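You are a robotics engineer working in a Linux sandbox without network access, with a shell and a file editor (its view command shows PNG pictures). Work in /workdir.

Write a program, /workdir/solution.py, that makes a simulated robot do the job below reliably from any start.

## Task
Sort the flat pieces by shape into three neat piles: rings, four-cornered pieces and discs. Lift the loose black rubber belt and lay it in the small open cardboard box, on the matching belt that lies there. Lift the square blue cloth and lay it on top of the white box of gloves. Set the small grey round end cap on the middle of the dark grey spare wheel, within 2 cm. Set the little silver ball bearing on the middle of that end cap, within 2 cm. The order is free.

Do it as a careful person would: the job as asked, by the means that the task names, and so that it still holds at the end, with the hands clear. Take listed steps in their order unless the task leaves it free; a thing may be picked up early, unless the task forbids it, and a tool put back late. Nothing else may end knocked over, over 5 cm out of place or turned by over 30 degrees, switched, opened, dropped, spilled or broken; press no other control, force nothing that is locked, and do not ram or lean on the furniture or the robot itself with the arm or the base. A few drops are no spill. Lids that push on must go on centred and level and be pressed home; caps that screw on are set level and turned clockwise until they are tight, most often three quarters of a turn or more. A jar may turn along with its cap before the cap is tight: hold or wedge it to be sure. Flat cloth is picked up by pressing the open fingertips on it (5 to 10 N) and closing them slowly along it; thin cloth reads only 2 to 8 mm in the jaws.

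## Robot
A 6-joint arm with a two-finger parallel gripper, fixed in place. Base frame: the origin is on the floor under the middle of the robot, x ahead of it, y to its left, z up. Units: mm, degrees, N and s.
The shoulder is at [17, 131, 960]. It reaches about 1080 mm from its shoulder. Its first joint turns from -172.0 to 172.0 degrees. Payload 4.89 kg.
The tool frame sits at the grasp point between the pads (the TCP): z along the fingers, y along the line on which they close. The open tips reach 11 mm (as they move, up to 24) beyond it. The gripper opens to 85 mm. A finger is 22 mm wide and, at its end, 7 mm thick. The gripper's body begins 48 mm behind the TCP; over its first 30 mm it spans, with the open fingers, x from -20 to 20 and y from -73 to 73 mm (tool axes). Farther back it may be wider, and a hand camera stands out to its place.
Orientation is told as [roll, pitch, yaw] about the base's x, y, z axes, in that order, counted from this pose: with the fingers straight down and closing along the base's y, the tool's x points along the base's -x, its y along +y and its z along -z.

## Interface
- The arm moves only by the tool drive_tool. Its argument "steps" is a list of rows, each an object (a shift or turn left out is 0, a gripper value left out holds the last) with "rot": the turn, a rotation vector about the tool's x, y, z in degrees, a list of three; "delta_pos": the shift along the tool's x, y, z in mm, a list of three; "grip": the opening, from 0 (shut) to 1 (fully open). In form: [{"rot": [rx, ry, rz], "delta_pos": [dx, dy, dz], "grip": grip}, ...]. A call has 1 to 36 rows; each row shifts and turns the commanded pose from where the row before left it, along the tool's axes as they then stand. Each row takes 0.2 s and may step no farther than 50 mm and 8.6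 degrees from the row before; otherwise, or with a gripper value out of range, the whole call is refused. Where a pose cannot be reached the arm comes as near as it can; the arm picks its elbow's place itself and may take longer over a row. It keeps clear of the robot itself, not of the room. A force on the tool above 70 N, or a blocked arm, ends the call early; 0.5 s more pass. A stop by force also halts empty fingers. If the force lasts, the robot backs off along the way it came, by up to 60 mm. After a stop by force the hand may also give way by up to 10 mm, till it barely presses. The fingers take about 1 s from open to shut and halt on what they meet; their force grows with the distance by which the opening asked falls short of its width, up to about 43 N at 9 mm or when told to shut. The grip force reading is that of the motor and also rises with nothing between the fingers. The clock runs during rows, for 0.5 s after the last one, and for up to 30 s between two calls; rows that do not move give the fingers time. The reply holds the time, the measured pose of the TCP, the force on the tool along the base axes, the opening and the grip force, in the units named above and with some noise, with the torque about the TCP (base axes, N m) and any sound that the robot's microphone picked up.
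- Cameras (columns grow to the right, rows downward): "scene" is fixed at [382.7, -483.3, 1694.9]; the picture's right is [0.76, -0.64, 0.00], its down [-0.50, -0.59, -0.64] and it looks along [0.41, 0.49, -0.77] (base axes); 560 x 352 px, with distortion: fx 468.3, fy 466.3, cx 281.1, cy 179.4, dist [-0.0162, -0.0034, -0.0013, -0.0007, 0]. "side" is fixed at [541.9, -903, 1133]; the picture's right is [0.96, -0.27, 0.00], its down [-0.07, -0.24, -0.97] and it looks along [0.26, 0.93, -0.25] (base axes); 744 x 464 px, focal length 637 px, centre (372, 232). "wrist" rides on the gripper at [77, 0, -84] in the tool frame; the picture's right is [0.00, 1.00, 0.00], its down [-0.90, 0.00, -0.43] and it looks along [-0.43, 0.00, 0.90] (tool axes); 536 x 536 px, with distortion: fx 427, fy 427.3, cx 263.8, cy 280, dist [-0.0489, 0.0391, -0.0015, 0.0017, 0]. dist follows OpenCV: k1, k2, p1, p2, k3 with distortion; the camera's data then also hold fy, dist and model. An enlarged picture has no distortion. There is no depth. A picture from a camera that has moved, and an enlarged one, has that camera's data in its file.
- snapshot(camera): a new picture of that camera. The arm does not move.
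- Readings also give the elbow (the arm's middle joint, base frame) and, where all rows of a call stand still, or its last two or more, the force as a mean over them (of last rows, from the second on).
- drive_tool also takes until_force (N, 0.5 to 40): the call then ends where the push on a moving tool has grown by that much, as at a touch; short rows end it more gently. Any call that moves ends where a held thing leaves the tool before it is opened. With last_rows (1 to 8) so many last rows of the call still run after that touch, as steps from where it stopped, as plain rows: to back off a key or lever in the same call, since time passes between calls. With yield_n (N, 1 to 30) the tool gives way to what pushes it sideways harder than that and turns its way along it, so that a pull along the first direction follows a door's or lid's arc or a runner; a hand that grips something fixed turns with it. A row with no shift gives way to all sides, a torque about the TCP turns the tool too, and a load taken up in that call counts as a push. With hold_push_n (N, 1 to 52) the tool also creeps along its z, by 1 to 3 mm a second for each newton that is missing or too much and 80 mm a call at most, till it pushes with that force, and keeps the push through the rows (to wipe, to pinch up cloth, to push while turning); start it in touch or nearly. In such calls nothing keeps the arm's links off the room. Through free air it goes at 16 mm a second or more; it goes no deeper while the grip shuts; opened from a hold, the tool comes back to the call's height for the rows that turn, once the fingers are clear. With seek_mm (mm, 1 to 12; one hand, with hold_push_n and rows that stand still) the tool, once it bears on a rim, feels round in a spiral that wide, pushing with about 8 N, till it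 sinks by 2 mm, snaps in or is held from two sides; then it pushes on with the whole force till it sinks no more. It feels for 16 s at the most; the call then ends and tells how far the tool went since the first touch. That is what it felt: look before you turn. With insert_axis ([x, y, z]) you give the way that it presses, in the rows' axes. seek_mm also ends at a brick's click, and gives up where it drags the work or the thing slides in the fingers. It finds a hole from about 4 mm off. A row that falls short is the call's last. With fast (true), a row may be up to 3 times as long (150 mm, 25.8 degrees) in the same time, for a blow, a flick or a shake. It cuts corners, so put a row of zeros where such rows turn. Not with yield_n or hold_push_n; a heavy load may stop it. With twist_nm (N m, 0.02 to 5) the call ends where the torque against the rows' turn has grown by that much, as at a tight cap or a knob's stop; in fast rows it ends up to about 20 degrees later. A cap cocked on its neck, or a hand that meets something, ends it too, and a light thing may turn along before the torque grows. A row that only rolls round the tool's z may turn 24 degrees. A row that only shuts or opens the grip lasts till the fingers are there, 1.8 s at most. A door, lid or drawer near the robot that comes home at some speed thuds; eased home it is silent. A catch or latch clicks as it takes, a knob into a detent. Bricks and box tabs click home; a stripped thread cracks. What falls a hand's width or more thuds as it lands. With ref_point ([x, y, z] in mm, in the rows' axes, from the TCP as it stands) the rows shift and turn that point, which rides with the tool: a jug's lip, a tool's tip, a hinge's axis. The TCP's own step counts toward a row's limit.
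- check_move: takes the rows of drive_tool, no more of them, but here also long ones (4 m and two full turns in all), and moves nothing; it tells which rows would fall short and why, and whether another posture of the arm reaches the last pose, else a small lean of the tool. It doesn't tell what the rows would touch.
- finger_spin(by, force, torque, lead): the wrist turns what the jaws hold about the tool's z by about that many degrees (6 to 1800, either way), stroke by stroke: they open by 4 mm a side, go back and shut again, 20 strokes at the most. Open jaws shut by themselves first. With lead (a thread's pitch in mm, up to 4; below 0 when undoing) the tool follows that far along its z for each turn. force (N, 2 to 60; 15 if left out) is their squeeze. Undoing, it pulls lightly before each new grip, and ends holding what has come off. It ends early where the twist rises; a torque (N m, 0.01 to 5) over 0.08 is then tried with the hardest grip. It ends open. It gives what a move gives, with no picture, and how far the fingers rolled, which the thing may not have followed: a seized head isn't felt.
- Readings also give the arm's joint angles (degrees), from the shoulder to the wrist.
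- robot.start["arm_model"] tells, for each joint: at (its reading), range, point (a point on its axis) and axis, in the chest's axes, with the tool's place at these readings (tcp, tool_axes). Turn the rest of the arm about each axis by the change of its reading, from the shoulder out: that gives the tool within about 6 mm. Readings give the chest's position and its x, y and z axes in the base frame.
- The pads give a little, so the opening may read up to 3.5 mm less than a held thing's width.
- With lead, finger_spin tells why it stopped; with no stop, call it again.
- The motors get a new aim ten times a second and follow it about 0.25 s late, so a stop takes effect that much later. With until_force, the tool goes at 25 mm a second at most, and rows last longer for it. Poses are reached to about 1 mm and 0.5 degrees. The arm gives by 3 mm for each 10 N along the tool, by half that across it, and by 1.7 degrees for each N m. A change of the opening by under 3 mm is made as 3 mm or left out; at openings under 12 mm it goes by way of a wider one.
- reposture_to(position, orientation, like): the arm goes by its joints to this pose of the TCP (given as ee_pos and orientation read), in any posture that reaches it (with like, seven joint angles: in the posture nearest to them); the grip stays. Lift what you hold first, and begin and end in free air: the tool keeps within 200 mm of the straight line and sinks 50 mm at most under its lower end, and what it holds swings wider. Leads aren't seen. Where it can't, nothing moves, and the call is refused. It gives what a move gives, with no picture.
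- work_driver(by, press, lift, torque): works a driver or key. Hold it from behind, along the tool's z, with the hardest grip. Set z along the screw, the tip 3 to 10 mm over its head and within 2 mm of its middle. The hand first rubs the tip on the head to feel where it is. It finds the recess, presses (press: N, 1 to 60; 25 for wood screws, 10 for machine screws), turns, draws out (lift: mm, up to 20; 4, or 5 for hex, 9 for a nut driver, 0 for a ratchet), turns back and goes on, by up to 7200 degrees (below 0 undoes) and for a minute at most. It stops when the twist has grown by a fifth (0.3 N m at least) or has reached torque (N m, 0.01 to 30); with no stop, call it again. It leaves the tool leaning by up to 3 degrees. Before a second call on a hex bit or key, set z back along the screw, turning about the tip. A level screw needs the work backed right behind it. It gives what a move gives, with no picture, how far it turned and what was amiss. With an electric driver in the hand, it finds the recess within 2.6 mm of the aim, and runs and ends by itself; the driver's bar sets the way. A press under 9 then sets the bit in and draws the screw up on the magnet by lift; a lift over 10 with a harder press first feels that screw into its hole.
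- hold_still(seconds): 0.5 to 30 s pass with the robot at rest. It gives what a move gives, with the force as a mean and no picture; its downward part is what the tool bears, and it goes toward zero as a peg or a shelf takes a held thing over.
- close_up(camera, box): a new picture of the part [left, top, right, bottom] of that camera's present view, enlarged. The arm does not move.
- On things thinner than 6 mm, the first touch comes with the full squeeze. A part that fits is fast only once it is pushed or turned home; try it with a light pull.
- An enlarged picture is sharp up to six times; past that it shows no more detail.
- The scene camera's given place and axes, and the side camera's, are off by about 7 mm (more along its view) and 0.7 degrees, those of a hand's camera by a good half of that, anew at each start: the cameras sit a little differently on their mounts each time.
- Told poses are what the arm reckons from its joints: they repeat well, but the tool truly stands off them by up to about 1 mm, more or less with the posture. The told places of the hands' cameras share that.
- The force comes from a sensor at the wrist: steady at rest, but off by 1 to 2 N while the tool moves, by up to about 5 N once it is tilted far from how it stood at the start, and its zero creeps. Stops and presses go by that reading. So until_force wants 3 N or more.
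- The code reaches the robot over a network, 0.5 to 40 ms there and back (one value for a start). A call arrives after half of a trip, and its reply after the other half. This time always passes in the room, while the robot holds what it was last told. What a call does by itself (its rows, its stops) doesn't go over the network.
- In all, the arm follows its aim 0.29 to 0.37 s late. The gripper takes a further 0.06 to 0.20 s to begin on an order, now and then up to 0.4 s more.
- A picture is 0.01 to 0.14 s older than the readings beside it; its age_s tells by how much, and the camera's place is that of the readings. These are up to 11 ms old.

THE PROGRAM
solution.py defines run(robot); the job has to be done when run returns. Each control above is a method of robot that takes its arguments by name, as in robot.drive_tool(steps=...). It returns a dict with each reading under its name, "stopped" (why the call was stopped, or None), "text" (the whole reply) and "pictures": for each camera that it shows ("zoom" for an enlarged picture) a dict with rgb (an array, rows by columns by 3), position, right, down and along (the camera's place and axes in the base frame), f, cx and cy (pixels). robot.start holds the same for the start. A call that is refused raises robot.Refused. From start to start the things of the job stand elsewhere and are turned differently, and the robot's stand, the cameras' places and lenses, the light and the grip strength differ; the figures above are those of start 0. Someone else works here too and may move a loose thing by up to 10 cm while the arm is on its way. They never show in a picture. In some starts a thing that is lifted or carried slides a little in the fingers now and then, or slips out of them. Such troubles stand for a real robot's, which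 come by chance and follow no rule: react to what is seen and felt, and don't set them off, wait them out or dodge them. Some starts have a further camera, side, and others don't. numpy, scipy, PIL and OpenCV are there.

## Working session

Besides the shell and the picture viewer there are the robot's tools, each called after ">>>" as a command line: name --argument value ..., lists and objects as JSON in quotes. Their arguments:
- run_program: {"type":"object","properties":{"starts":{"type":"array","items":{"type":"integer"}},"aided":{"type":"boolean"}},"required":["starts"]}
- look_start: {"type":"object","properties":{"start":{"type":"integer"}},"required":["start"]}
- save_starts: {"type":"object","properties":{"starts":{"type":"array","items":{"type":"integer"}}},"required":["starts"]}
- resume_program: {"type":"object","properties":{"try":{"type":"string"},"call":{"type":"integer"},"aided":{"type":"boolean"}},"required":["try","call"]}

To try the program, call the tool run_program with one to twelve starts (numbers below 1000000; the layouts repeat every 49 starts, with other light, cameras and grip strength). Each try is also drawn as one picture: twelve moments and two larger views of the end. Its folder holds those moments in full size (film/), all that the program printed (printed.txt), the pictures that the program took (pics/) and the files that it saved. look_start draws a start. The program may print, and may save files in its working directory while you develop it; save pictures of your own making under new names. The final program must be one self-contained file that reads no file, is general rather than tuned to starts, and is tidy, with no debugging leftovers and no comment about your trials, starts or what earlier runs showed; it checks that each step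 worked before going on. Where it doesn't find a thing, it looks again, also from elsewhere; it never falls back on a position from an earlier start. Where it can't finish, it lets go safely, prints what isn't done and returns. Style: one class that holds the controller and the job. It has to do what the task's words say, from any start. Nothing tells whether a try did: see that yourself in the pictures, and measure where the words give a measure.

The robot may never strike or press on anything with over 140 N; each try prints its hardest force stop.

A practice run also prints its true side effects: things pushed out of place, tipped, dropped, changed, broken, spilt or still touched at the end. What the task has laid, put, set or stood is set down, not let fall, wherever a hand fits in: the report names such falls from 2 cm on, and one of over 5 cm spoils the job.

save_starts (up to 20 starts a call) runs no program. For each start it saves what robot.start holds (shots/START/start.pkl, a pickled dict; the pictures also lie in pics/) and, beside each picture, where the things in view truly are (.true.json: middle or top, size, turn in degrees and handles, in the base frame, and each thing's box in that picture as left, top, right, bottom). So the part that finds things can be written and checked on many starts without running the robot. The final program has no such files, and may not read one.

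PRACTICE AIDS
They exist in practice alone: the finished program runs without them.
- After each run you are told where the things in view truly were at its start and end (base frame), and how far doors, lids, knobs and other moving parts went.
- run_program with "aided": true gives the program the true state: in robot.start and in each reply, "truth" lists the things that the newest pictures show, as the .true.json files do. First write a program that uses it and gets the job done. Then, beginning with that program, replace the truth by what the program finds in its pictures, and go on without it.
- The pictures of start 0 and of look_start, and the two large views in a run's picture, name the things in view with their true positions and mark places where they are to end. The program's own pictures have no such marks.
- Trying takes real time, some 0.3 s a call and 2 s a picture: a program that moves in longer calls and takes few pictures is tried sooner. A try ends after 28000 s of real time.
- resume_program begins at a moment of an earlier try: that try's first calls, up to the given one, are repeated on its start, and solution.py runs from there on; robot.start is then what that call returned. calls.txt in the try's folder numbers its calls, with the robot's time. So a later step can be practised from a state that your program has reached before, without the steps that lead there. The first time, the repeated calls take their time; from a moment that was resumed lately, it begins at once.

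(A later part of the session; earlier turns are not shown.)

>>> run_program --starts '[49,50,51,52,53,54,85,56]' --aided true

```text
start 49: the program ran to its end; ended at 665 s after 432 calls; force stops 0; side effects: none; picture: runs/028_start49/film.png
truly, at the start (base frame, mm): roll end cap middle [744.0, 118.0, 788.0], turned -142.0 degrees; spare wheel middle [847.0, -25.0, 791.0], turned -23.0 degrees; ball bearing middle [720.0, -115.0, 783.0], turned -3.0 degrees; new belt middle [925.0, 350.0, 786.0]; belt box middle [756.0, 337.0, 796.0], turned -148.0 degrees; microfibre cloth middle [732.0, -252.0, 783.0], its own corners [[612.0, -140.0, 783.0], [619.0, -364.0, 784.0], [845.0, -359.0, 783.0], [838.0, -135.0, 784.0]], 100% lying open; box of nitrile gloves middle [986.0, -227.0, 813.0], turned -41.0 degrees; boxed belt middle [756.0, 337.0, 790.0]; belt box lid middle [820.0, 237.0, 845.0], turned to 150.0 degrees (shut 0.0, open 150.0)
truly, at the end (base frame, mm): roll end cap middle [846.0, -24.0, 811.0], turned 178.0 degrees; spare wheel middle [847.0, -25.0, 791.0], turned -23.0 degrees; ball bearing middle [846.0, -24.0, 822.0], turned 73.0 degrees; new belt middle [760.0, 330.0, 810.0]; belt box middle [758.0, 320.0, 796.0], turned -136.0 degrees; microfibre cloth middle [958.0, -246.0, 847.0], its own corners [[1057.0, -174.0, 796.0], [927.0, -264.0, 826.0], [907.0, -339.0, 790.0], [983.0, -327.0, 823.0]], 40% lying open; box of nitrile gloves middle [986.0, -227.0, 813.0], turned -41.0 degrees; drill clutch ring middle [1052.0, -406.0, 978.0], turned to 60.0 degrees (shut 0.0, open 120.0); yellow direction slider middle [1009.0, -426.0, 951.0], slid to 0.0 (shut -5.0, open 5.0); drill chuck middle [1081.0, -392.0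, 978.0], turned to 0.0 degrees (shut 0.0, open 360.0); brown cordless drill middle [986.0, -436.0, 916.0], turned 25.0 degrees; sole plate screw middle [1112.0, -56.0, 828.0], turned -90.0 degrees; brown-band battery middle [1005.0, -427.0, 811.0], turned 25.0 degrees; sole plate screw middle [1170.0, -47.0, 852.0], turned -90.0 degrees; black pen torch middle [1186.0, -250.0, 791.0], turned -90.0 degrees
truly, parts that move: belt box lid turns from 0 (shut) to 150 (open) degrees: 150 at the start, 149.8 to 150 on the way, 150 at the end; worn bristle barrel turns from 0 (shut) to 360 (open) degrees: -0 at the start, -0 to -0 on the way, -0 at the end; white height cam turns from 0 (shut) to 180 (open) degrees: 0 at the start, 0 to 0 on the way, 0 at the end; new bristle barrel turns from 0 (shut) to 360 (open) degrees: 0 at the start, 0 to 0 on the way, 0 at the end; yellow direction slider slides from -5 (shut) to 5 (open) mm: 0 at the start, 0 to 0 on the way, 0 at the end; drill clutch ring turns from 0 (shut) to 120 (open) degrees: 60 at the start, 60 to 60 on the way, 60 at the end; drill chuck turns from 0 (shut) to 360 (open) degrees: 0 at the start, 0 to 0 on the way, 0 at the end; drill trigger slides from 0 (shut) to 8 (open) mm: -0 at the start, -0 to -0 on the way, -0 at the end
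82s FAULT drop belt at [705. 350. 802.]
85s box_belt: RuntimeError('the belt slipped out of the fingers')
114s box_belt: RuntimeError('the fingers missed the belt')
150s box_belt: RuntimeError('the fingers missed the belt')
181s box_belt: RuntimeError('the fingers missed the belt')
199s FAULT drop cap at [745. 120. 894.]
203s set_cap: RuntimeError('the cap slipped out of the fingers')
205s search cap
247s FAULT drop bearing at [ 721. -115.  832.]
251s set_bearing: RuntimeError('the bearing slipped out of the fingers')
253s search bearing
307s FAULT drop cloth at [ 750. -216. 1133.]
311s lay_cloth: RuntimeError('the cloth slipped out of the fingers')
313s search cloth
365s check_belt: RuntimeError("the belt isn't in the box")
395s box_belt: RuntimeError("the fingers didn't come down on the surface")
422s box_belt: RuntimeError('the fingers missed the belt')
454s box_belt: RuntimeError('the fingers missed the belt')
478s box_belt: RuntimeError("the fingers didn't come down on the surface")
483s check_belt: RuntimeError("the belt isn't in the box")
518s box_belt: RuntimeError('the fingers missed the belt')
558s search belt box
571s box_belt: RuntimeError("the belt box isn't where it was")
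584s search belt box
618s box_belt: RuntimeError('the fingers missed the belt')
650s box_belt: RuntimeError('the fingers missed the belt')
656s check_belt: RuntimeError("the belt isn't in the box")
Not done: belt into its box (the belt isn't in the box).
665s 92 pictures

start 50: the program ran to its end; ended at 477 s after 316 calls; force stops 0; side effects: none; picture: runs/028_start50/film.png
truly, at the start (base frame, mm): roll end cap middle [729.0, 54.0, 788.0], turned 3.0 degrees; spare wheel middle [969.0, 140.0, 791.0], turned 128.0 degrees; ball bearing middle [759.0, -63.0, 783.0], turned 84.0 degrees; new belt middle [925.0, 400.0, 786.0]; belt box middle [783.0, 357.0, 796.0], turned -158.0 degrees; microfibre cloth middle [732.0, -202.0, 783.0], its own corners [[612.0, -90.0, 783.0], [618.0, -314.0, 784.0], [845.0, -309.0, 783.0], [838.0, -85.0, 784.0]], 100% lying open; box of nitrile gloves middle [966.0, -200.0, 813.0], turned -4.0 degrees
truly, at the end (base frame, mm): roll end cap middle [966.0, 139.0, 811.0], turned 8.0 degrees; spare wheel middle [969.0, 140.0, 791.0], turned 128.0 degrees; ball bearing middle [968.0, 140.0, 822.0], turned 112.0 degrees; new belt middle [782.0, 361.0, 804.0]; belt box middle [783.0, 357.0, 796.0], turned -158.0 degrees; microfibre cloth middle [977.0, -192.0, 855.0], its own corners [[985.0, -202.0, 849.0], [1009.0, -162.0, 852.0], [888.0, -174.0, 857.0], [844.0, -200.0, 849.0]], 53% lying open; box of nitrile gloves middle [966.0, -200.0, 813.0], turned -4.0 degrees; drill clutch ring middle [1052.0, -356.0, 978.0], turned to 60.0 degrees (shut 0.0, open 120.0); yellow direction slider middle [1009.0, -376.0, 951.0], slid to 0.0 (shut -5.0, open 5.0); drill chuck middle [1081.0, -343.0, 978.0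], turned to 0.0 degrees (shut 0.0, open 360.0); brown cordless drill middle [986.0, -387.0, 916.0], turned 25.0 degrees; drill trigger middle [1023.0, -370.0, 934.0], slid to -0.0 (shut 0.0, open 8.0); brown-band battery middle [1005.0, -378.0, 811.0], turned 25.0 degrees; sole plate screw middle [1112.0, -6.0, 828.0], turned -90.0 degrees; sole plate screw middle [1170.0, 3.0, 852.0], turned -90.0 degrees; black pen torch middle [1186.0, -200.0, 791.0], turned -90.0 degrees
truly, parts that move: belt box lid turns from 0 (shut) to 150 (open) degrees: 150 at the start, 150 to 150 on the way, 150 at the end; worn bristle barrel turns from 0 (shut) to 360 (open) degrees: -0 at the start, -0 to -0 on the way, -0 at the end; new bristle barrel turns from 0 (shut) to 360 (open) degrees: 0 at the start, 0 to 0 on the way, 0 at the end; white height cam turns from 0 (shut) to 180 (open) degrees: 0 at the start, 0 to 0 on the way, 0 at the end; east vacuum wheel turns from 0 (shut) to 360 (open) degrees: 0 at the start, 0 to 0 on the way, 0 at the end; west vacuum wheel turns from 0 (shut) to 360 (open) degrees: -0 at the start, -0 to -0 on the way, -0 at the end; drill trigger slides from 0 (shut) to 8 (open) mm: -0 at the start, -0 to -0 on the way, -0 at the end; yellow direction slider slides from -5 (shut) to 5 (open) mm: 0 at the start, 0 to 0 on the way, 0 at the end
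78s FAULT drop belt at [773. 376. 943.]
82s box_belt: RuntimeError('the belt slipped out of the fingers')
109s box_belt: RuntimeError('the fingers missed the belt')
136s box_belt: RuntimeError('the fingers missed the belt')
161s box_belt: RuntimeError('the fingers missed the belt')
177s FAULT drop cap at [729.  53. 823.]
181s set_cap: RuntimeError('the cap slipped out of the fingers')
183s search cap
227s FAULT drop bearing at [918.  93. 843.]
230s set_bearing: RuntimeError('the bearing slipped out of the fingers')
233s search bearing
FAULT glove box off by [-49. -45.   0.]
300s check_cloth: RuntimeError("the cloth doesn't lie on the middle of the glove box")
319s search glove box
327s lay_cloth: RuntimeError("the glove box isn't where it was")
338s search glove box
386s check_belt: RuntimeError("the belt isn't in the box")
420s box_belt: RuntimeError('the fingers missed the belt')
All four steps are done and checked.
477s 64 pictures

start 51: the program ran to its end; ended at 742 s after 506 calls; force stops 0; side effects: belt box was pushed out of place; belt box lid was changed; picture: runs/028_start51/film.png
truly, at the start (base frame, mm): roll end cap middle [734.0, 300.0, 788.0], turned -85.0 degrees; spare wheel middle [894.0, 226.0, 791.0], turned -116.0 degrees; ball bearing middle [603.0, -38.0, 783.0], turned -28.0 degrees; new belt middle [825.0, 350.0, 786.0]; belt box middle [579.0, 337.0, 796.0], turned 31.0 degrees; microfibre cloth middle [632.0, -252.0, 783.0], its own corners [[512.0, -140.0, 783.0], [519.0, -364.0, 784.0], [745.0, -359.0, 783.0], [738.0, -135.0, 784.0]], 100% lying open; box of nitrile gloves middle [839.0, -172.0, 813.0], turned 77.0 degrees; belt box lid middle [518.0, 439.0, 845.0], turned to 150.0 degrees (shut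 0.0, open 150.0); boxed belt middle [579.0, 337.0, 790.0]
truly, at the end (base frame, mm): roll end cap middle [892.0, 225.0, 811.0], turned -75.0 degrees; spare wheel middle [894.0, 226.0, 791.0], turned -116.0 degrees; ball bearing middle [892.0, 226.0, 822.0], turned -23.0 degrees; new belt middle [677.0, 289.0, 800.0]; belt box middle [683.0, 295.0, 798.0], turned 52.0 degrees; microfibre cloth middle [824.0, -191.0, 849.0], its own corners [[745.0, -242.0, 787.0], [856.0, -164.0, 850.0], [895.0, -97.0, 849.0], [714.0, -196.0, 830.0]], 48% lying open; box of nitrile gloves middle [839.0, -172.0, 813.0], turned 77.0 degrees; drill clutch ring middle [952.0, -406.0, 978.0], turned to 60.0 degrees (shut 0.0, open 120.0); drill chuck middle [981.0, -392.0, 978.0], turned to 0.0 degrees (shut 0.0, open 360.0); yellow direction slider middle [909.0, -426.0, 951.0], slid to 0.0 (shut -5.0, open 5.0); drill trigger middle [923.0, -419.0, 934.0], slid to -0.0 (shut 0.0, open 8.0); brown cordless drill middle [886.0, -436.0, 916.0], turned 25.0 degrees; sole plate screw middle [1012.0, -56.0, 828.0], turned -90.0 degrees; brown-band battery middle [905.0, -427.0, 811.0], turned 25.0 degrees; black pen torch middle [1086.0, -250.0, 791.0], turned -90.0 degrees
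truly, parts that move: belt box lid turns from 0 (shut) to 150 (open) degrees: 150 at the start, 101.3 to 150 on the way, 121.2 at the end; worn bristle barrel turns from 0 (shut) to 360 (open) degrees: -0 at the start, -0 to -0 on the way, -0 at the end; white height cam turns from 0 (shut) to 180 (open) degrees: 0 at the start, 0 to 0 on the way, 0 at the end; west vacuum wheel turns from 0 (shut) to 360 (open) degrees: -0 at the start, -0 to -0 on the way, -0 at the end; grey recline pedal turns from 0 (shut) to -14 (open) degrees: 0 at the start, 0 to 0 on the way, 0 at the end; yellow direction slider slides from -5 (shut) to 5 (open) mm: 0 at the start, 0 to 0 on the way, 0 at the end; drill trigger slides from 0 (shut) to 8 (open) mm: -0 at the start, -0 to -0 on the way, -0 at the end; drill clutch ring turns from 0 (shut) to 120 (open) degrees: 60 at the start, 60 to 60 on the way, 60 at the end
80s FAULT drop belt at [548. 345. 866.]
84s box_belt: RuntimeError('the belt slipped out of the fingers')
114s box_belt: RuntimeError('the fingers missed the belt')
144s box_belt: RuntimeError('the fingers missed the belt')
178s search belt box
192s box_belt: RuntimeError("the belt box isn't where it was")
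217s FAULT drop cap at [833. 253. 829.]
221s set_cap: RuntimeError('the cap slipped out of the fingers')
224s search cap
266s FAULT drop bearing at [801. 143. 839.]
269s set_bearing: RuntimeError('the bearing slipped out of the fingers')
272s search bearing
324s FAULT drop cloth at [ 627. -184. 1095.]
328s lay_cloth: RuntimeError('the cloth slipped out of the fingers')
330s search cloth
370s check_cloth: RuntimeError("the cloth doesn't lie on the glove box")
407s search belt box
416s check_belt: RuntimeError("the belt lies across the box's rim")
455s search belt box
469s box_belt: RuntimeError("the belt box isn't where it was")
478s search belt box
508s box_belt: RuntimeError('the fingers missed the belt')
534s box_belt: RuntimeError('the fingers missed the belt')
564s box_belt: RuntimeError('the fingers missed the belt')
569s check_belt: RuntimeError("the belt isn't in the box")
627s box_belt: RuntimeError("the belt box isn't seen at the same place twice")
642s search belt box
671s box_belt: RuntimeError('the fingers missed the belt')
700s box_belt: RuntimeError('the fingers missed the belt')
728s box_belt: RuntimeError('the fingers missed the belt')
733s check_belt: RuntimeError("the belt isn't in the box")
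Not done: belt into its box (the belt isn't in the box).
742s 110 pictures

start 52: the program ran to its end; ended at 698 s after 451 calls; force stops 0; side effects: belt box was pushed out of place; picture: runs/028_start52/film.png
truly, at the start (base frame, mm): roll end cap middle [748.0, 166.0, 788.0], turned -132.0 degrees; spare wheel middle [923.0, 62.0, 791.0], turned -133.0 degrees; ball bearing middle [626.0, 19.0, 783.0], turned -25.0 degrees; new belt middle [875.0, 400.0, 786.0]; belt box middle [634.0, 360.0, 796.0], turned 169.0 degrees; microfibre cloth middle [682.0, -202.0, 783.0], its own corners [[562.0, -90.0, 783.0], [569.0, -314.0, 784.0], [795.0, -309.0, 783.0], [788.0, -85.0, 784.0]], 100% lying open; box of nitrile gloves middle [949.0, -186.0, 813.0], turned -80.0 degrees; belt box lid middle [611.0, 244.0, 845.0], turned to 150.0 degrees (shut 0.0, open 150.0); boxed belt middle [634.0, 360.0, 790.0]
truly, at the end (base frame, mm): roll end cap middle [922.0, 63.0, 811.0], turned -176.0 degrees; spare wheel middle [923.0, 62.0, 791.0], turned -133.0 degrees; ball bearing middle [922.0, 63.0, 822.0], turned -17.0 degrees; new belt middle [660.0, 372.0, 794.0]; belt box middle [661.0, 380.0, 798.0], turned -151.0 degrees; microfibre cloth middle [950.0, -180.0, 847.0], its own corners [[994.0, -155.0, 856.0], [856.0, -113.0, 812.0], [866.0, -249.0, 806.0], [1006.0, -208.0, 849.0]], 52% lying open; box of nitrile gloves middle [949.0, -186.0, 813.0], turned -80.0 degrees; drill clutch ring middle [1002.0, -356.0, 978.0], turned to 60.0 degrees (shut 0.0, open 120.0); drill chuck middle [1031.0, -342.0, 978.0], turned to 0.0 degrees (shut 0.0, open 360.0); yellow direction slider middle [959.0, -376.0, 951.0], slid to 0.0 (shut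 -5.0, open 5.0); drill trigger middle [973.0, -369.0, 934.0], slid to -0.0 (shut 0.0, open 8.0); brown cordless drill middle [936.0, -386.0, 916.0], turned 25.0 degrees; sole plate screw middle [1062.0, -6.0, 828.0], turned -90.0 degrees; brown-band battery middle [955.0, -377.0, 811.0], turned 25.0 degrees; black pen torch middle [1136.0, -200.0, 791.0], turned -90.0 degrees
truly, parts that move: belt box lid turns from 0 (shut) to 150 (open) degrees: 150 at the start, 149.1 to 150 on the way, 150 at the end; worn bristle barrel turns from 0 (shut) to 360 (open) degrees: -0 at the start, -0 to -0 on the way, -0 at the end; white height cam turns from 0 (shut) to 180 (open) degrees: 0 at the start, 0 to 0 on the way, 0 at the end; new bristle barrel turns from 0 (shut) to 360 (open) degrees: 0 at the start, 0 to 0 on the way, 0 at the end; west vacuum wheel turns from 0 (shut) to 360 (open) degrees: -0 at the start, -0 to -0 on the way, -0 at the end; east vacuum wheel turns from 0 (shut) to 360 (open) degrees: 0 at the start, 0 to 0 on the way, 0 at the end; drill chuck turns from 0 (shut) to 360 (open) degrees: 0 at the start, 0 to 0 on the way, 0 at the end; yellow direction slider slides from -5 (shut) to 5 (open) mm: 0 at the start, 0 to 0 on the way, 0 at the end
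86s FAULT drop belt at [656. 326. 813.]
89s box_belt: RuntimeError('the belt slipped out of the fingers')
118s box_belt: RuntimeError('the fingers missed the belt')
149s box_belt: RuntimeError('the fingers missed the belt')
180s box_belt: RuntimeError('the fingers missed the belt')
199s FAULT drop cap at [900.  74. 831.]
203s set_cap: RuntimeError('the cap slipped out of the fingers')
206s search cap
247s FAULT drop bearing at [847.  52. 841.]
252s set_bearing: RuntimeError('the bearing slipped out of the fingers')
254s search bearing
306s FAULT drop cloth at [ 693. -186. 1088.]
310s lay_cloth: RuntimeError('the cloth slipped out of the fingers')
313s search cloth
362s check_belt: RuntimeError("the belt isn't in the box")
398s box_belt: RuntimeError('the fingers missed the belt')
427s box_belt: RuntimeError('the fingers missed the belt')
462s search belt box
476s box_belt: RuntimeError("the belt box isn't where it was")
488s search belt box
520s box_belt: RuntimeError('the fingers missed the belt')
528s check_belt: RuntimeError("the belt isn't in the box")
564s box_belt: RuntimeError('the fingers missed the belt')
599s search belt box
613s box_belt: RuntimeError("the belt box isn't where it was")
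624s search belt box
654s box_belt: RuntimeError('the fingers missed the belt')
683s box_belt: RuntimeError('the fingers missed the belt')
688s check_belt: RuntimeError("the belt isn't in the box")
Not done: belt into its box (the belt isn't in the box).
698s 96 pictures

start 53: the program ran to its end; ended at 426 s after 250 calls; force stops 0; side effects: none; picture: runs/028_start53/film.png
truly, at the start (base frame, mm): roll end cap middle [773.0, 291.0, 788.0], turned -24.0 degrees; spare wheel middle [961.0, 234.0, 791.0], turned -116.0 degrees; ball bearing middle [609.0, 252.0, 783.0], turned 102.0 degrees; new belt middle [925.0, 450.0, 786.0]; belt box middle [771.0, 634.0, 796.0], turned -149.0 degrees; microfibre cloth middle [732.0, -152.0, 783.0], its own corners [[612.0, -40.0, 783.0], [619.0, -264.0, 784.0], [845.0, -259.0, 783.0], [838.0, -35.0, 784.0]], 100% lying open; box of nitrile gloves middle [977.0, -90.0, 813.0], turned -171.0 degrees
truly, at the end (base frame, mm): roll end cap middle [960.0, 233.0, 811.0], turned -75.0 degrees; spare wheel middle [961.0, 234.0, 791.0], turned -116.0 degrees; ball bearing middle [961.0, 233.0, 822.0], turned 94.0 degrees; new belt middle [771.0, 630.0, 804.0]; belt box middle [771.0, 634.0, 796.0], turned -149.0 degrees; microfibre cloth middle [993.0, -75.0, 856.0], its own corners [[892.0, -76.0, 868.0], [982.0, -69.0, 851.0], [960.0, -25.0, 845.0], [883.0, -52.0, 849.0]], 41% lying open; box of nitrile gloves middle [977.0, -90.0, 813.0], turned -171.0 degrees; drill clutch ring middle [1052.0, -306.0, 978.0], turned to 60.0 degrees (shut 0.0, open 120.0); drill chuck middle [1081.0, -292.0, 978.0], turned to 0.0 degrees (shut 0.0, open 360.0); yellow direction slider middle [1009.0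, -326.0, 951.0], slid to 0.0 (shut -5.0, open 5.0); brown cordless drill middle [986.0, -336.0, 916.0], turned 25.0 degrees; drill trigger middle [1023.0, -319.0, 934.0], slid to -0.0 (shut 0.0, open 8.0); sole plate screw middle [1112.0, 44.0, 828.0], turned -90.0 degrees; sole plate screw middle [1170.0, 53.0, 852.0], turned -90.0 degrees; brown-band battery middle [1005.0, -327.0, 811.0], turned 25.0 degrees; black pen torch middle [1186.0, -150.0, 791.0], turned -90.0 degrees
truly, parts that move: belt box lid turns from 0 (shut) to 150 (open) degrees: 150 at the start, 150 to 150 on the way, 150 at the end; worn bristle barrel turns from 0 (shut) to 360 (open) degrees: -0 at the start, -0 to -0 on the way, -0 at the end; white height cam turns from 0 (shut) to 180 (open) degrees: 0 at the start, 0 to 0 on the way, 0 at the end; west vacuum wheel turns from 0 (shut) to 360 (open) degrees: -0 at the start, -0 to -0 on the way, -0 at the end; new bristle barrel turns from 0 (shut) to 360 (open) degrees: 0 at the start, 0 to 0 on the way, 0 at the end; east vacuum wheel turns from 0 (shut) to 360 (open) degrees: 0 at the start, 0 to 0 on the way, 0 at the end; yellow direction slider slides from -5 (shut) to 5 (open) mm: 0 at the start, 0 to 0 on the way, 0 at the end; drill trigger slides from 0 (shut) to 8 (open) mm: -0 at the start, -0 to -0 on the way, -0 at the end
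70s FAULT drop belt at [949. 405. 869.]
74s box_belt: RuntimeError('the belt slipped out of the fingers')
141s FAULT drop cap at [794. 287. 826.]
145s set_cap: RuntimeError('the cap slipped out of the fingers')
148s search cap
194s FAULT drop bearing at [749. 246. 840.]
198s set_bearing: RuntimeError('the bearing slipped out of the fingers')
201s search bearing
FAULT glove box off by [-31. -57.   0.]
277s check_cloth: RuntimeError("the cloth doesn't lie on the middle of the glove box")
298s search glove box
305s lay_cloth: RuntimeError("the glove box isn't where it was")
318s search glove box
365s check_cloth: RuntimeError("the cloth doesn't lie on the middle of the glove box")
All four steps are done and checked.
426s 48 pictures

start 54: the program ran to its end; ended at 513 s after 315 calls; force stops 0; side effects: none; picture: runs/028_start54/film.png
truly, at the start (base frame, mm): roll end cap middle [662.0, 131.0, 788.0], turned -15.0 degrees; spare wheel middle [931.0, 95.0, 791.0], turned 41.0 degrees; ball bearing middle [854.0, 202.0, 783.0], turned -94.0 degrees; new belt middle [925.0, 350.0, 786.0]; belt box middle [637.0, 482.0, 796.0], turned -91.0 degrees; microfibre cloth middle [732.0, -252.0, 783.0], its own corners [[612.0, -140.0, 783.0], [618.0, -364.0, 784.0], [845.0, -359.0, 783.0], [838.0, -135.0, 784.0]], 100% lying open; box of nitrile gloves middle [1005.0, -229.0, 813.0], turned -109.0 degrees
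truly, at the end (base frame, mm): roll end cap middle [933.0, 84.0, 811.0], turned 20.0 degrees; spare wheel middle [931.0, 95.0, 791.0], turned 41.0 degrees; ball bearing middle [934.0, 84.0, 822.0], turned -38.0 degrees; new belt middle [634.0, 483.0, 802.0]; belt box middle [637.0, 482.0, 796.0], turned -91.0 degrees; microfibre cloth middle [1012.0, -234.0, 845.0], its own corners [[910.0, -248.0, 804.0], [953.0, -130.0, 832.0], [1126.0, -203.0, 791.0], [1025.0, -202.0, 860.0]], 51% lying open; box of nitrile gloves middle [1007.0, -230.0, 813.0], turned -110.0 degrees; drill clutch ring middle [1052.0, -406.0, 978.0], turned to 60.0 degrees (shut 0.0, open 120.0); drill chuck middle [1081.0, -393.0, 978.0], turned to 0.0 degrees (shut 0.0, open 360.0); yellow direction slider middle [1009.0, -426.0, 951.0], slid to 0.0 (shut -5.0, open 5.0); brown cordless drill middle [986.0, -437.0, 916.0], turned 25.0 degrees; drill trigger middle [1023.0, -420.0, 934.0], slid to -0.0 (shut 0.0, open 8.0); sole plate screw middle [1112.0, -56.0, 828.0], turned -90.0 degrees; brown-band battery middle [1005.0, -428.0, 811.0], turned 25.0 degrees; sole plate screw middle [1170.0, -47.0, 852.0], turned -90.0 degrees; black pen torch middle [1186.0, -250.0, 791.0], turned -90.0 degrees
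truly, parts that move: belt box lid turns from 0 (shut) to 150 (open) degrees: 150 at the start, 150 to 150 on the way, 150 at the end; worn bristle barrel turns from 0 (shut) to 360 (open) degrees: -0 at the start, -0 to -0 on the way, -0 at the end; white height cam turns from 0 (shut) to 180 (open) degrees: 0 at the start, 0 to 0 on the way, 0 at the end; new bristle barrel turns from 0 (shut) to 360 (open) degrees: 0 at the start, 0 to 0 on the way, 0 at the end; east vacuum wheel turns from 0 (shut) to 360 (open) degrees: 0 at the start, 0 to 0 on the way, 0 at the end; west vacuum wheel turns from 0 (shut) to 360 (open) degrees: -0 at the start, -0 to -0 on the way, -0 at the end; drill clutch ring turns from 0 (shut) to 120 (open) degrees: 60 at the start, 60 to 60 on the way, 60 at the end; drill chuck turns from 0 (shut) to 360 (open) degrees: 0 at the start, 0 to 0 on the way, 0 at the end
79s FAULT drop belt at [617. 505. 986.]
82s box_belt: RuntimeError('the belt slipped out of the fingers')
111s box_belt: RuntimeError('the fingers missed the belt')
140s box_belt: RuntimeError('the fingers missed the belt')
208s FAULT drop cap at [930.  94. 818.]
212s set_cap: RuntimeError('the cap slipped out of the fingers')
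215s search cap
256s FAULT drop bearing at [917. 112. 843.]
260s set_bearing: RuntimeError('the bearing slipped out of the fingers')
262s search bearing
312s FAULT drop cloth at [ 755. -223. 1092.]
316s lay_cloth: RuntimeError('the cloth slipped out of the fingers')
318s search cloth
366s check_cloth: RuntimeError("the cloth doesn't lie on the middle of the glove box")
376s lay_cloth: RuntimeError('the fingers missed the cloth')
404s search glove box
414s lay_cloth: RuntimeError("the glove box isn't where it was")
438s search glove box
444s check_cloth: RuntimeError("the cloth doesn't lie on the glove box")
All four steps are done and checked.
513s 63 pictures

start 85: the program ran to its end; ended at 323 s after 202 calls; force stops 0; side effects: none; picture: runs/028_start85/film.png
truly, at the start (base frame, mm): roll end cap middle [558.0, 291.0, 788.0], turned -156.0 degrees; spare wheel middle [824.0, 172.0, 791.0], turned -43.0 degrees; ball bearing middle [809.0, 73.0, 783.0], turned 68.0 degrees; new belt middle [875.0, 450.0, 786.0]; belt box middle [712.0, 391.0, 796.0], turned -101.0 degrees; microfibre cloth middle [682.0, -152.0, 783.0], its own corners [[562.0, -40.0, 783.0], [569.0, -264.0, 784.0], [795.0, -259.0, 783.0], [788.0, -35.0, 784.0]], 100% lying open; box of nitrile gloves middle [921.0, -36.0, 813.0], turned -83.0 degrees; boxed belt middle [712.0, 391.0, 790.0]; belt box lid middle [828.0, 369.0, 845.0], turned to 150.0 degrees (shut 0.0, open 150.0)
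truly, at the end (base frame, mm): roll end cap middle [822.0, 173.0, 811.0], turned -168.0 degrees; spare wheel middle [824.0, 173.0, 791.0], turned -43.0 degrees; ball bearing middle [823.0, 173.0, 822.0], turned -26.0 degrees; new belt middle [709.0, 396.0, 802.0]; belt box middle [713.0, 392.0, 796.0], turned -100.0 degrees; microfibre cloth middle [917.0, -44.0, 845.0], its own corners [[916.0, 27.0, 849.0], [991.0, 25.0, 783.0], [832.0, 41.0, 829.0], [843.0, -158.0, 807.0]], 55% lying open; box of nitrile gloves middle [921.0, -36.0, 813.0], turned -83.0 degrees; drill clutch ring middle [1002.0, -306.0, 978.0], turned to 60.0 degrees (shut 0.0, open 120.0); drill chuck middle [1031.0, -292.0, 978.0], turned to 0.0 degrees (shut 0.0, open 360.0); sole plate screw middle [1062.0, 44.0, 828.0], turned -90.0 degrees; drill trigger middle [973.0, -319.0, 934.0], slid to -0.0 (shut 0.0, open 8.0); brown cordless drill middle [936.0, -336.0, 916.0], turned 25.0 degrees; sole plate screw middle [1120.0, 53.0, 852.0], turned -90.0 degrees; worn bristle barrel middle [1086.0, 191.0, 820.0], turned to -0.0 degrees (shut 0.0, open 360.0); brown-band battery middle [955.0, -327.0, 811.0], turned 25.0 degrees; black pen torch middle [1136.0, -150.0, 791.0], turned -90.0 degrees
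truly, parts that move: belt box lid turns from 0 (shut) to 150 (open) degrees: 150 at the start, 150 to 150 on the way, 150 at the end; worn bristle barrel turns from 0 (shut) to 360 (open) degrees: -0 at the start, -0 to -0 on the way, -0 at the end; white height cam turns from 0 (shut) to 180 (open) degrees: 0 at the start, 0 to 0 on the way, 0 at the end; new bristle barrel turns from 0 (shut) to 360 (open) degrees: 0 at the start, 0 to 0 on the way, 0 at the end; drill trigger slides from 0 (shut) to 8 (open) mm: -0 at the start, -0 to -0 on the way, -0 at the end; drill clutch ring turns from 0 (shut) to 120 (open) degrees: 60 at the start, 60 to 60 on the way, 60 at the end; drill chuck turns from 0 (shut) to 360 (open) degrees: 0 at the start, 0 to 0 on the way, 0 at the end; yellow direction slider slides from -5 (shut) to 5 (open) mm: 0 at the start, 0 to 0 on the way, 0 at the end
80s FAULT drop belt at [695. 417. 977.]
84s box_belt: RuntimeError('the belt slipped out of the fingers')
146s FAULT drop cap at [710. 221. 828.]
150s set_cap: RuntimeError('the cap slipped out of the fingers')
153s search cap
193s FAULT drop bearing at [814. 113. 861.]
197s set_bearing: RuntimeError('the bearing slipped out of the fingers')
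200s search bearing
FAULT glove box off by [44. 35.  0.]
270s check_cloth: RuntimeError("the cloth doesn't lie on the middle of the glove box")
All four steps are done and checked.
323s 38 pictures

start 56: the program ran to its end; ended at 393 s after 239 calls; force stops 0; side effects: none; picture: runs/028_start56/film.png
truly, at the start (base frame, mm): roll end cap middle [638.0, 276.0, 788.0], turned 16.0 degrees; spare wheel middle [618.0, 71.0, 791.0], turned -46.0 degrees; ball bearing middle [529.0, 1.0, 783.0], turned -38.0 degrees; new belt middle [825.0, 400.0, 786.0]; belt box middle [616.0, 561.0, 796.0], turned -121.0 degrees; microfibre cloth middle [632.0, -202.0, 783.0], its own corners [[512.0, -90.0, 783.0], [518.0, -314.0, 784.0], [745.0, -309.0, 783.0], [738.0, -85.0, 784.0]], 100% lying open; box of nitrile gloves middle [851.0, -78.0, 813.0], turned 77.0 degrees
truly, at the end (base frame, mm): roll end cap middle [617.0, 71.0, 811.0], turned -83.0 degrees; spare wheel middle [618.0, 71.0, 791.0], turned -46.0 degrees; ball bearing middle [619.0, 70.0, 822.0], turned -50.0 degrees; new belt middle [614.0, 560.0, 802.0]; belt box middle [623.0, 554.0, 796.0], turned -129.0 degrees; microfibre cloth middle [854.0, -85.0, 842.0], its own corners [[871.0, -76.0, 849.0], [928.0, -25.0, 783.0], [798.0, 41.0, 828.0], [754.0, -175.0, 808.0]], 65% lying open; box of nitrile gloves middle [851.0, -78.0, 813.0], turned 77.0 degrees; drill clutch ring middle [952.0, -356.0, 978.0], turned to 60.0 degrees (shut 0.0, open 120.0); drill chuck middle [981.0, -343.0, 978.0], turned to 0.0 degrees (shut 0.0, open 360.0); sole plate screw middle [1012.0, -6.0, 828.0], turned -90.0 degrees; brown cordless drill middle [886.0, -387.0, 916.0], turned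 25.0 degrees; sole plate screw middle [1070.0, 3.0, 852.0], turned -90.0 degrees; worn bristle barrel middle [1036.0, 141.0, 820.0], turned to -0.0 degrees (shut 0.0, open 360.0); brown-band battery middle [905.0, -378.0, 811.0], turned 25.0 degrees; black pen torch middle [1086.0, -200.0, 791.0], turned -90.0 degrees
truly, parts that move: drill clutch ring turns from 0 (shut) to 120 (open) degrees: 60 at the start, 60 to 60 on the way, 60 at the end; yellow direction slider slides from -5 (shut) to 5 (open) mm: 0 at the start, 0 to 0 on the way, 0 at the end; drill trigger slides from 0 (shut) to 8 (open) mm: -0 at the start, -0 to -0 on the way, -0 at the end; belt box lid turns from 0 (shut) to 150 (open) degrees: 150 at the start, 149.8 to 150 on the way, 150 at the end; worn bristle barrel turns from 0 (shut) to 360 (open) degrees: -0 at the start, -0 to -0 on the way, -0 at the end; white height cam turns from 0 (shut) to 180 (open) degrees: 0 at the start, 0 to 0 on the way, 0 at the end; west vacuum wheel turns from 0 (shut) to 360 (open) degrees: -0 at the start, -0 to -0 on the way, -0 at the end; new bristle barrel turns from 0 (shut) to 360 (open) degrees: 0 at the start, 0 to 0 on the way, 0 at the end
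86s FAULT drop belt at [626. 528. 849.]
89s box_belt: RuntimeError('the belt slipped out of the fingers')
116s box_belt: RuntimeError('the fingers missed the belt')
149s box_belt: RuntimeError('the fingers missed the belt')
184s box_belt: RuntimeError('the fingers missed the belt')
202s FAULT drop cap at [627. 159. 828.]
206s set_cap: RuntimeError('the cap slipped out of the fingers')
208s search cap
252s FAULT drop bearing at [582.  42. 839.]
256s set_bearing: RuntimeError('the bearing slipped out of the fingers')
258s search bearing
FAULT glove box off by [ 17. -92.   0.]
330s check_cloth: RuntimeError("the cloth doesn't lie on the glove box")
All four steps are done and checked.
393s 47 pictures
```

```bash
cd /workdir; ls; wc -l src/*; cat mk.sh mkf.sh; cat src/a_head.py
```

```text
dev
mk.sh
mkf.sh
mkx.sh
pics
runs
shots
solution.py
src
src_v1
src_v2
start0
v
  155 src/a_head.py
  317 src/b_see.py
  652 src/c_job.py
 1124 total
#!/bin/sh
cd /workdir; cat src/a_head.py src/b_see.py src/c_job.py > solution.py; [ "$1" = final ] || cat dev/tail.py >> solution.py; python -c "import ast;ast.parse(open('solution.py').read())"; wc -l solution.py
#!/bin/sh
cd /workdir; cat src/a_head.py src/b_see.py src/c_job.py dev/tail.py > solution.py; echo "$1" >> solution.py; cat dev/x_fault.py >> solution.py
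"""Bench job for one arm: cap on the wheel, bearing on the cap, belt into its box, cloth on the glove box.

Lengths are in mm and angles in degrees, in the robot's base frame. A hand pose is
[x, y, z, yaw, lean ahead, lean left], where x, y, z is the point between the shut fingertips.
"""
from itertools import product
from types import SimpleNamespace

import cv2
import numpy as np
from scipy import ndimage
from scipy.optimize import least_squares
from scipy.spatial.transform import Rotation

UP = np.array([0.0, 0.0, 1.0])
HANGING = np.diag([-1.0, 1.0, -1.0])
TIP = 24.5
PAD_HALF = 11.0
CAMERA_PLACE = np.array([77.0, 0.0, -84.0])
CAMERA_TILT = 22.0
FULL_OPENING = 85.0
OPENINGS = {"cap": 47.0, "bearing": 36.0, "belt": 26.0, "cloth": 28.0}
LEANS = (0, 4, -4, 8, -8, 12, -12, 16, -16, 20, -20, 25, -25)

WHEEL = SimpleNamespace(radius=50.5, height=23.0)
CAP = SimpleNamespace(radius=17.5, height=15.0, flange=3.0, boss=14.0)
BEARING = SimpleNamespace(radius=11.0, height=7.0, bore=4.0)
BELT = SimpleNamespace(radius=53.5, height=12.0, hang=115.0)
BELT_BOX = SimpleNamespace(side=125.0, height=32.0, floor=4.0, lid_reach=108.0, lid_rise=64.0)
GLOVE_BOX = SimpleNamespace(length=215.0, width=122.0, height=66.0)
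CLOTH = SimpleNamespace(side=225.0, height=4.0, hang=280.0)
ROUND_THINGS = {"wheel": WHEEL, "cap": CAP, "bearing": BEARING}
STACK = tuple(ROUND_THINGS)


# ---------------------------------------------------------------- geometry

def way(angle):
    """Level unit vector at this angle."""
    return np.array([np.cos(np.radians(angle)), np.sin(np.radians(angle)), 0.0])


def angle_of(vector):
    return float(np.degrees(np.arctan2(vector[1], vector[0])))


def wrap(angle, period=360.0):
    return (angle + period / 2) % period - period / 2


def apart(a, b):
    """Level distance between two points."""
    return float(np.hypot(a[0] - b[0], a[1] - b[1]))


def at_height(point, height):
    return np.array([point[0], point[1], height], float)


def ramp(value, low, high):
    return np.clip((value - low) / (high - low), 0.0, 1.0)


def ring_about(centre, radius, count=12):
    return centre + radius * np.array([way(360 * k / count) for k in range(count)])


def pose_of(tip, yaw, ahead=0.0, left=0.0):
    return np.array([*tip, yaw, ahead, left], float)


def raised(pose, height):
    return pose + np.array([0, 0, height, 0, 0, 0])


def frame_of(pose):
    """The TCP and the tool's axes at a hand pose."""
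    turn = Rotation.from_euler("z", pose[3], degrees=True)
    lean = Rotation.from_rotvec([pose[5], -pose[4], 0.0], degrees=True)
    axes = (turn * lean).as_matrix() @ HANGING
    return pose[:3] - TIP * axes[:, 2], axes


def tip_shortfall(opening):
    """By how much the fingertips draw back as the jaws open."""
    return 13.5 * (opening / FULL_OPENING) ** 2.7


def finger_blocks(opening):
    """The corners, in the tool's frame, of blocks that enclose the two fingers."""
    half, end = opening / 2, TIP - tip_shortfall(opening)
    pad = [(-12, 12), (half - 1, half + 9), (end + 1, end - 40)]
    link = [(-15, 15), (half + 4, half + 20), (end - 14, end - 70)]
    knuckle = [(-20, 20), (half - 2, 80), (end - 42, end - 75)]
    return [np.array(list(product(*block))) * [1, side, 1] for block in (pad, link, knuckle) for side in (1, -1)]


def hand_points(opening):
    """Points, in the tool's frame, on the edges of the fingers, the gripper's body and the hand camera."""
    half, end = opening / 2, TIP - tip_shortfall(opening)
    profile = np.array([(11, half, end), (11, half + 7, end), (11, half + 9, end - 14), (14, half + 17, end - 18),
                        (18, half + 28, end - 44), (20, max(half + 30, 58), -48), (20, 0, -48)])
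    edge = np.vstack([np.linspace(a, b, int(np.linalg.norm(b - a) / 5) + 2) for a, b in zip(profile, profile[1:])])
    fingers = [edge * [x, y, 1] for x in (1, -1) for y in (1, -1)]
    palm = list(product((-38, 0, 38), (-38, 0, 38), [-78]))
    camera = list(product((55, 80, 105), (-30, 0, 30), (-68, -100)))
    return np.vstack([*fingers, palm, camera])


def block_gap(points, centre, yaw, length, width):
    """Level distance of points from a rectangle; below zero inside it."""
    offsets = points - centre
    return np.maximum(np.abs(offsets @ way(yaw)) - length / 2, np.abs(offsets @ way(yaw + 90)) - width / 2)


def block_corners(thing, length, width, height):
    axes = np.array([way(thing.yaw) * length, way(thing.yaw + 90) * width, UP * height])
    return thing.place + np.array(list(product((-0.5, 0.5), (-0.5, 0.5), (0, 1)))) @ axes


def lid_of(box, points):
    """The points' level distance from the belt box's open lid, and the lid's height beside them."""
    middle = box.place + way(box.yaw) * (BELT_BOX.side + BELT_BOX.lid_reach) / 2
    rise = ramp((points - middle) @ way(box.yaw), -BELT_BOX.lid_reach / 2, BELT_BOX.lid_reach / 2)
    return (block_gap(points, middle, box.yaw, BELT_BOX.lid_reach, BELT_BOX.side),
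            box.place[2] + BELT_BOX.height + BELT_BOX.lid_rise * rise)


def lid_points(box, shares):
    """A grid on the open lid, at these shares of the way from hinge to tip and from side to side."""
    hinge = box.place + way(box.yaw) * BELT_BOX.side / 2 + UP * BELT_BOX.height
    along = np.reshape(shares, (-1, 1)) * (way(box.yaw) * BELT_BOX.lid_reach + UP * BELT_BOX.lid_rise)
    across = (np.reshape(shares, (-1, 1, 1)) - 0.5) * way(box.yaw + 90) * BELT_BOX.side
    return hinge + along + across


def solids_of(name, thing, points):
    """For each solid part of a thing: the points' level distance from it, and the heights of its foot and top."""
    radius = np.linalg.norm(points[..., :2] - thing.place[:2], axis=-1)
    foot = thing.place[2]
    if name in ROUND_THINGS:
        yield radius - ROUND_THINGS[name].radius, foot, foot + ROUND_THINGS[name].height
    elif name == "belt":
        yield np.abs(radius - BELT.radius) - 2, foot, foot + BELT.height
    elif name == "cloth":
        yield block_gap(points, thing.place, thing.yaw, CLOTH.side, CLOTH.side), foot, foot + CLOTH.height
    elif name == "glove box":
        yield block_gap(points, thing.place, thing.yaw, GLOVE_BOX.length, GLOVE_BOX.width), foot, foot + GLOVE_BOX.height
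    elif name == "belt box":
        walls = block_gap(points, thing.place, thing.yaw, BELT_BOX.side, BELT_BOX.side)
        yield np.abs(walls + 1) - 1, foot, foot + BELT_BOX.height
        gap, height = lid_of(thing, points)
        yield gap, height - 2, height
```

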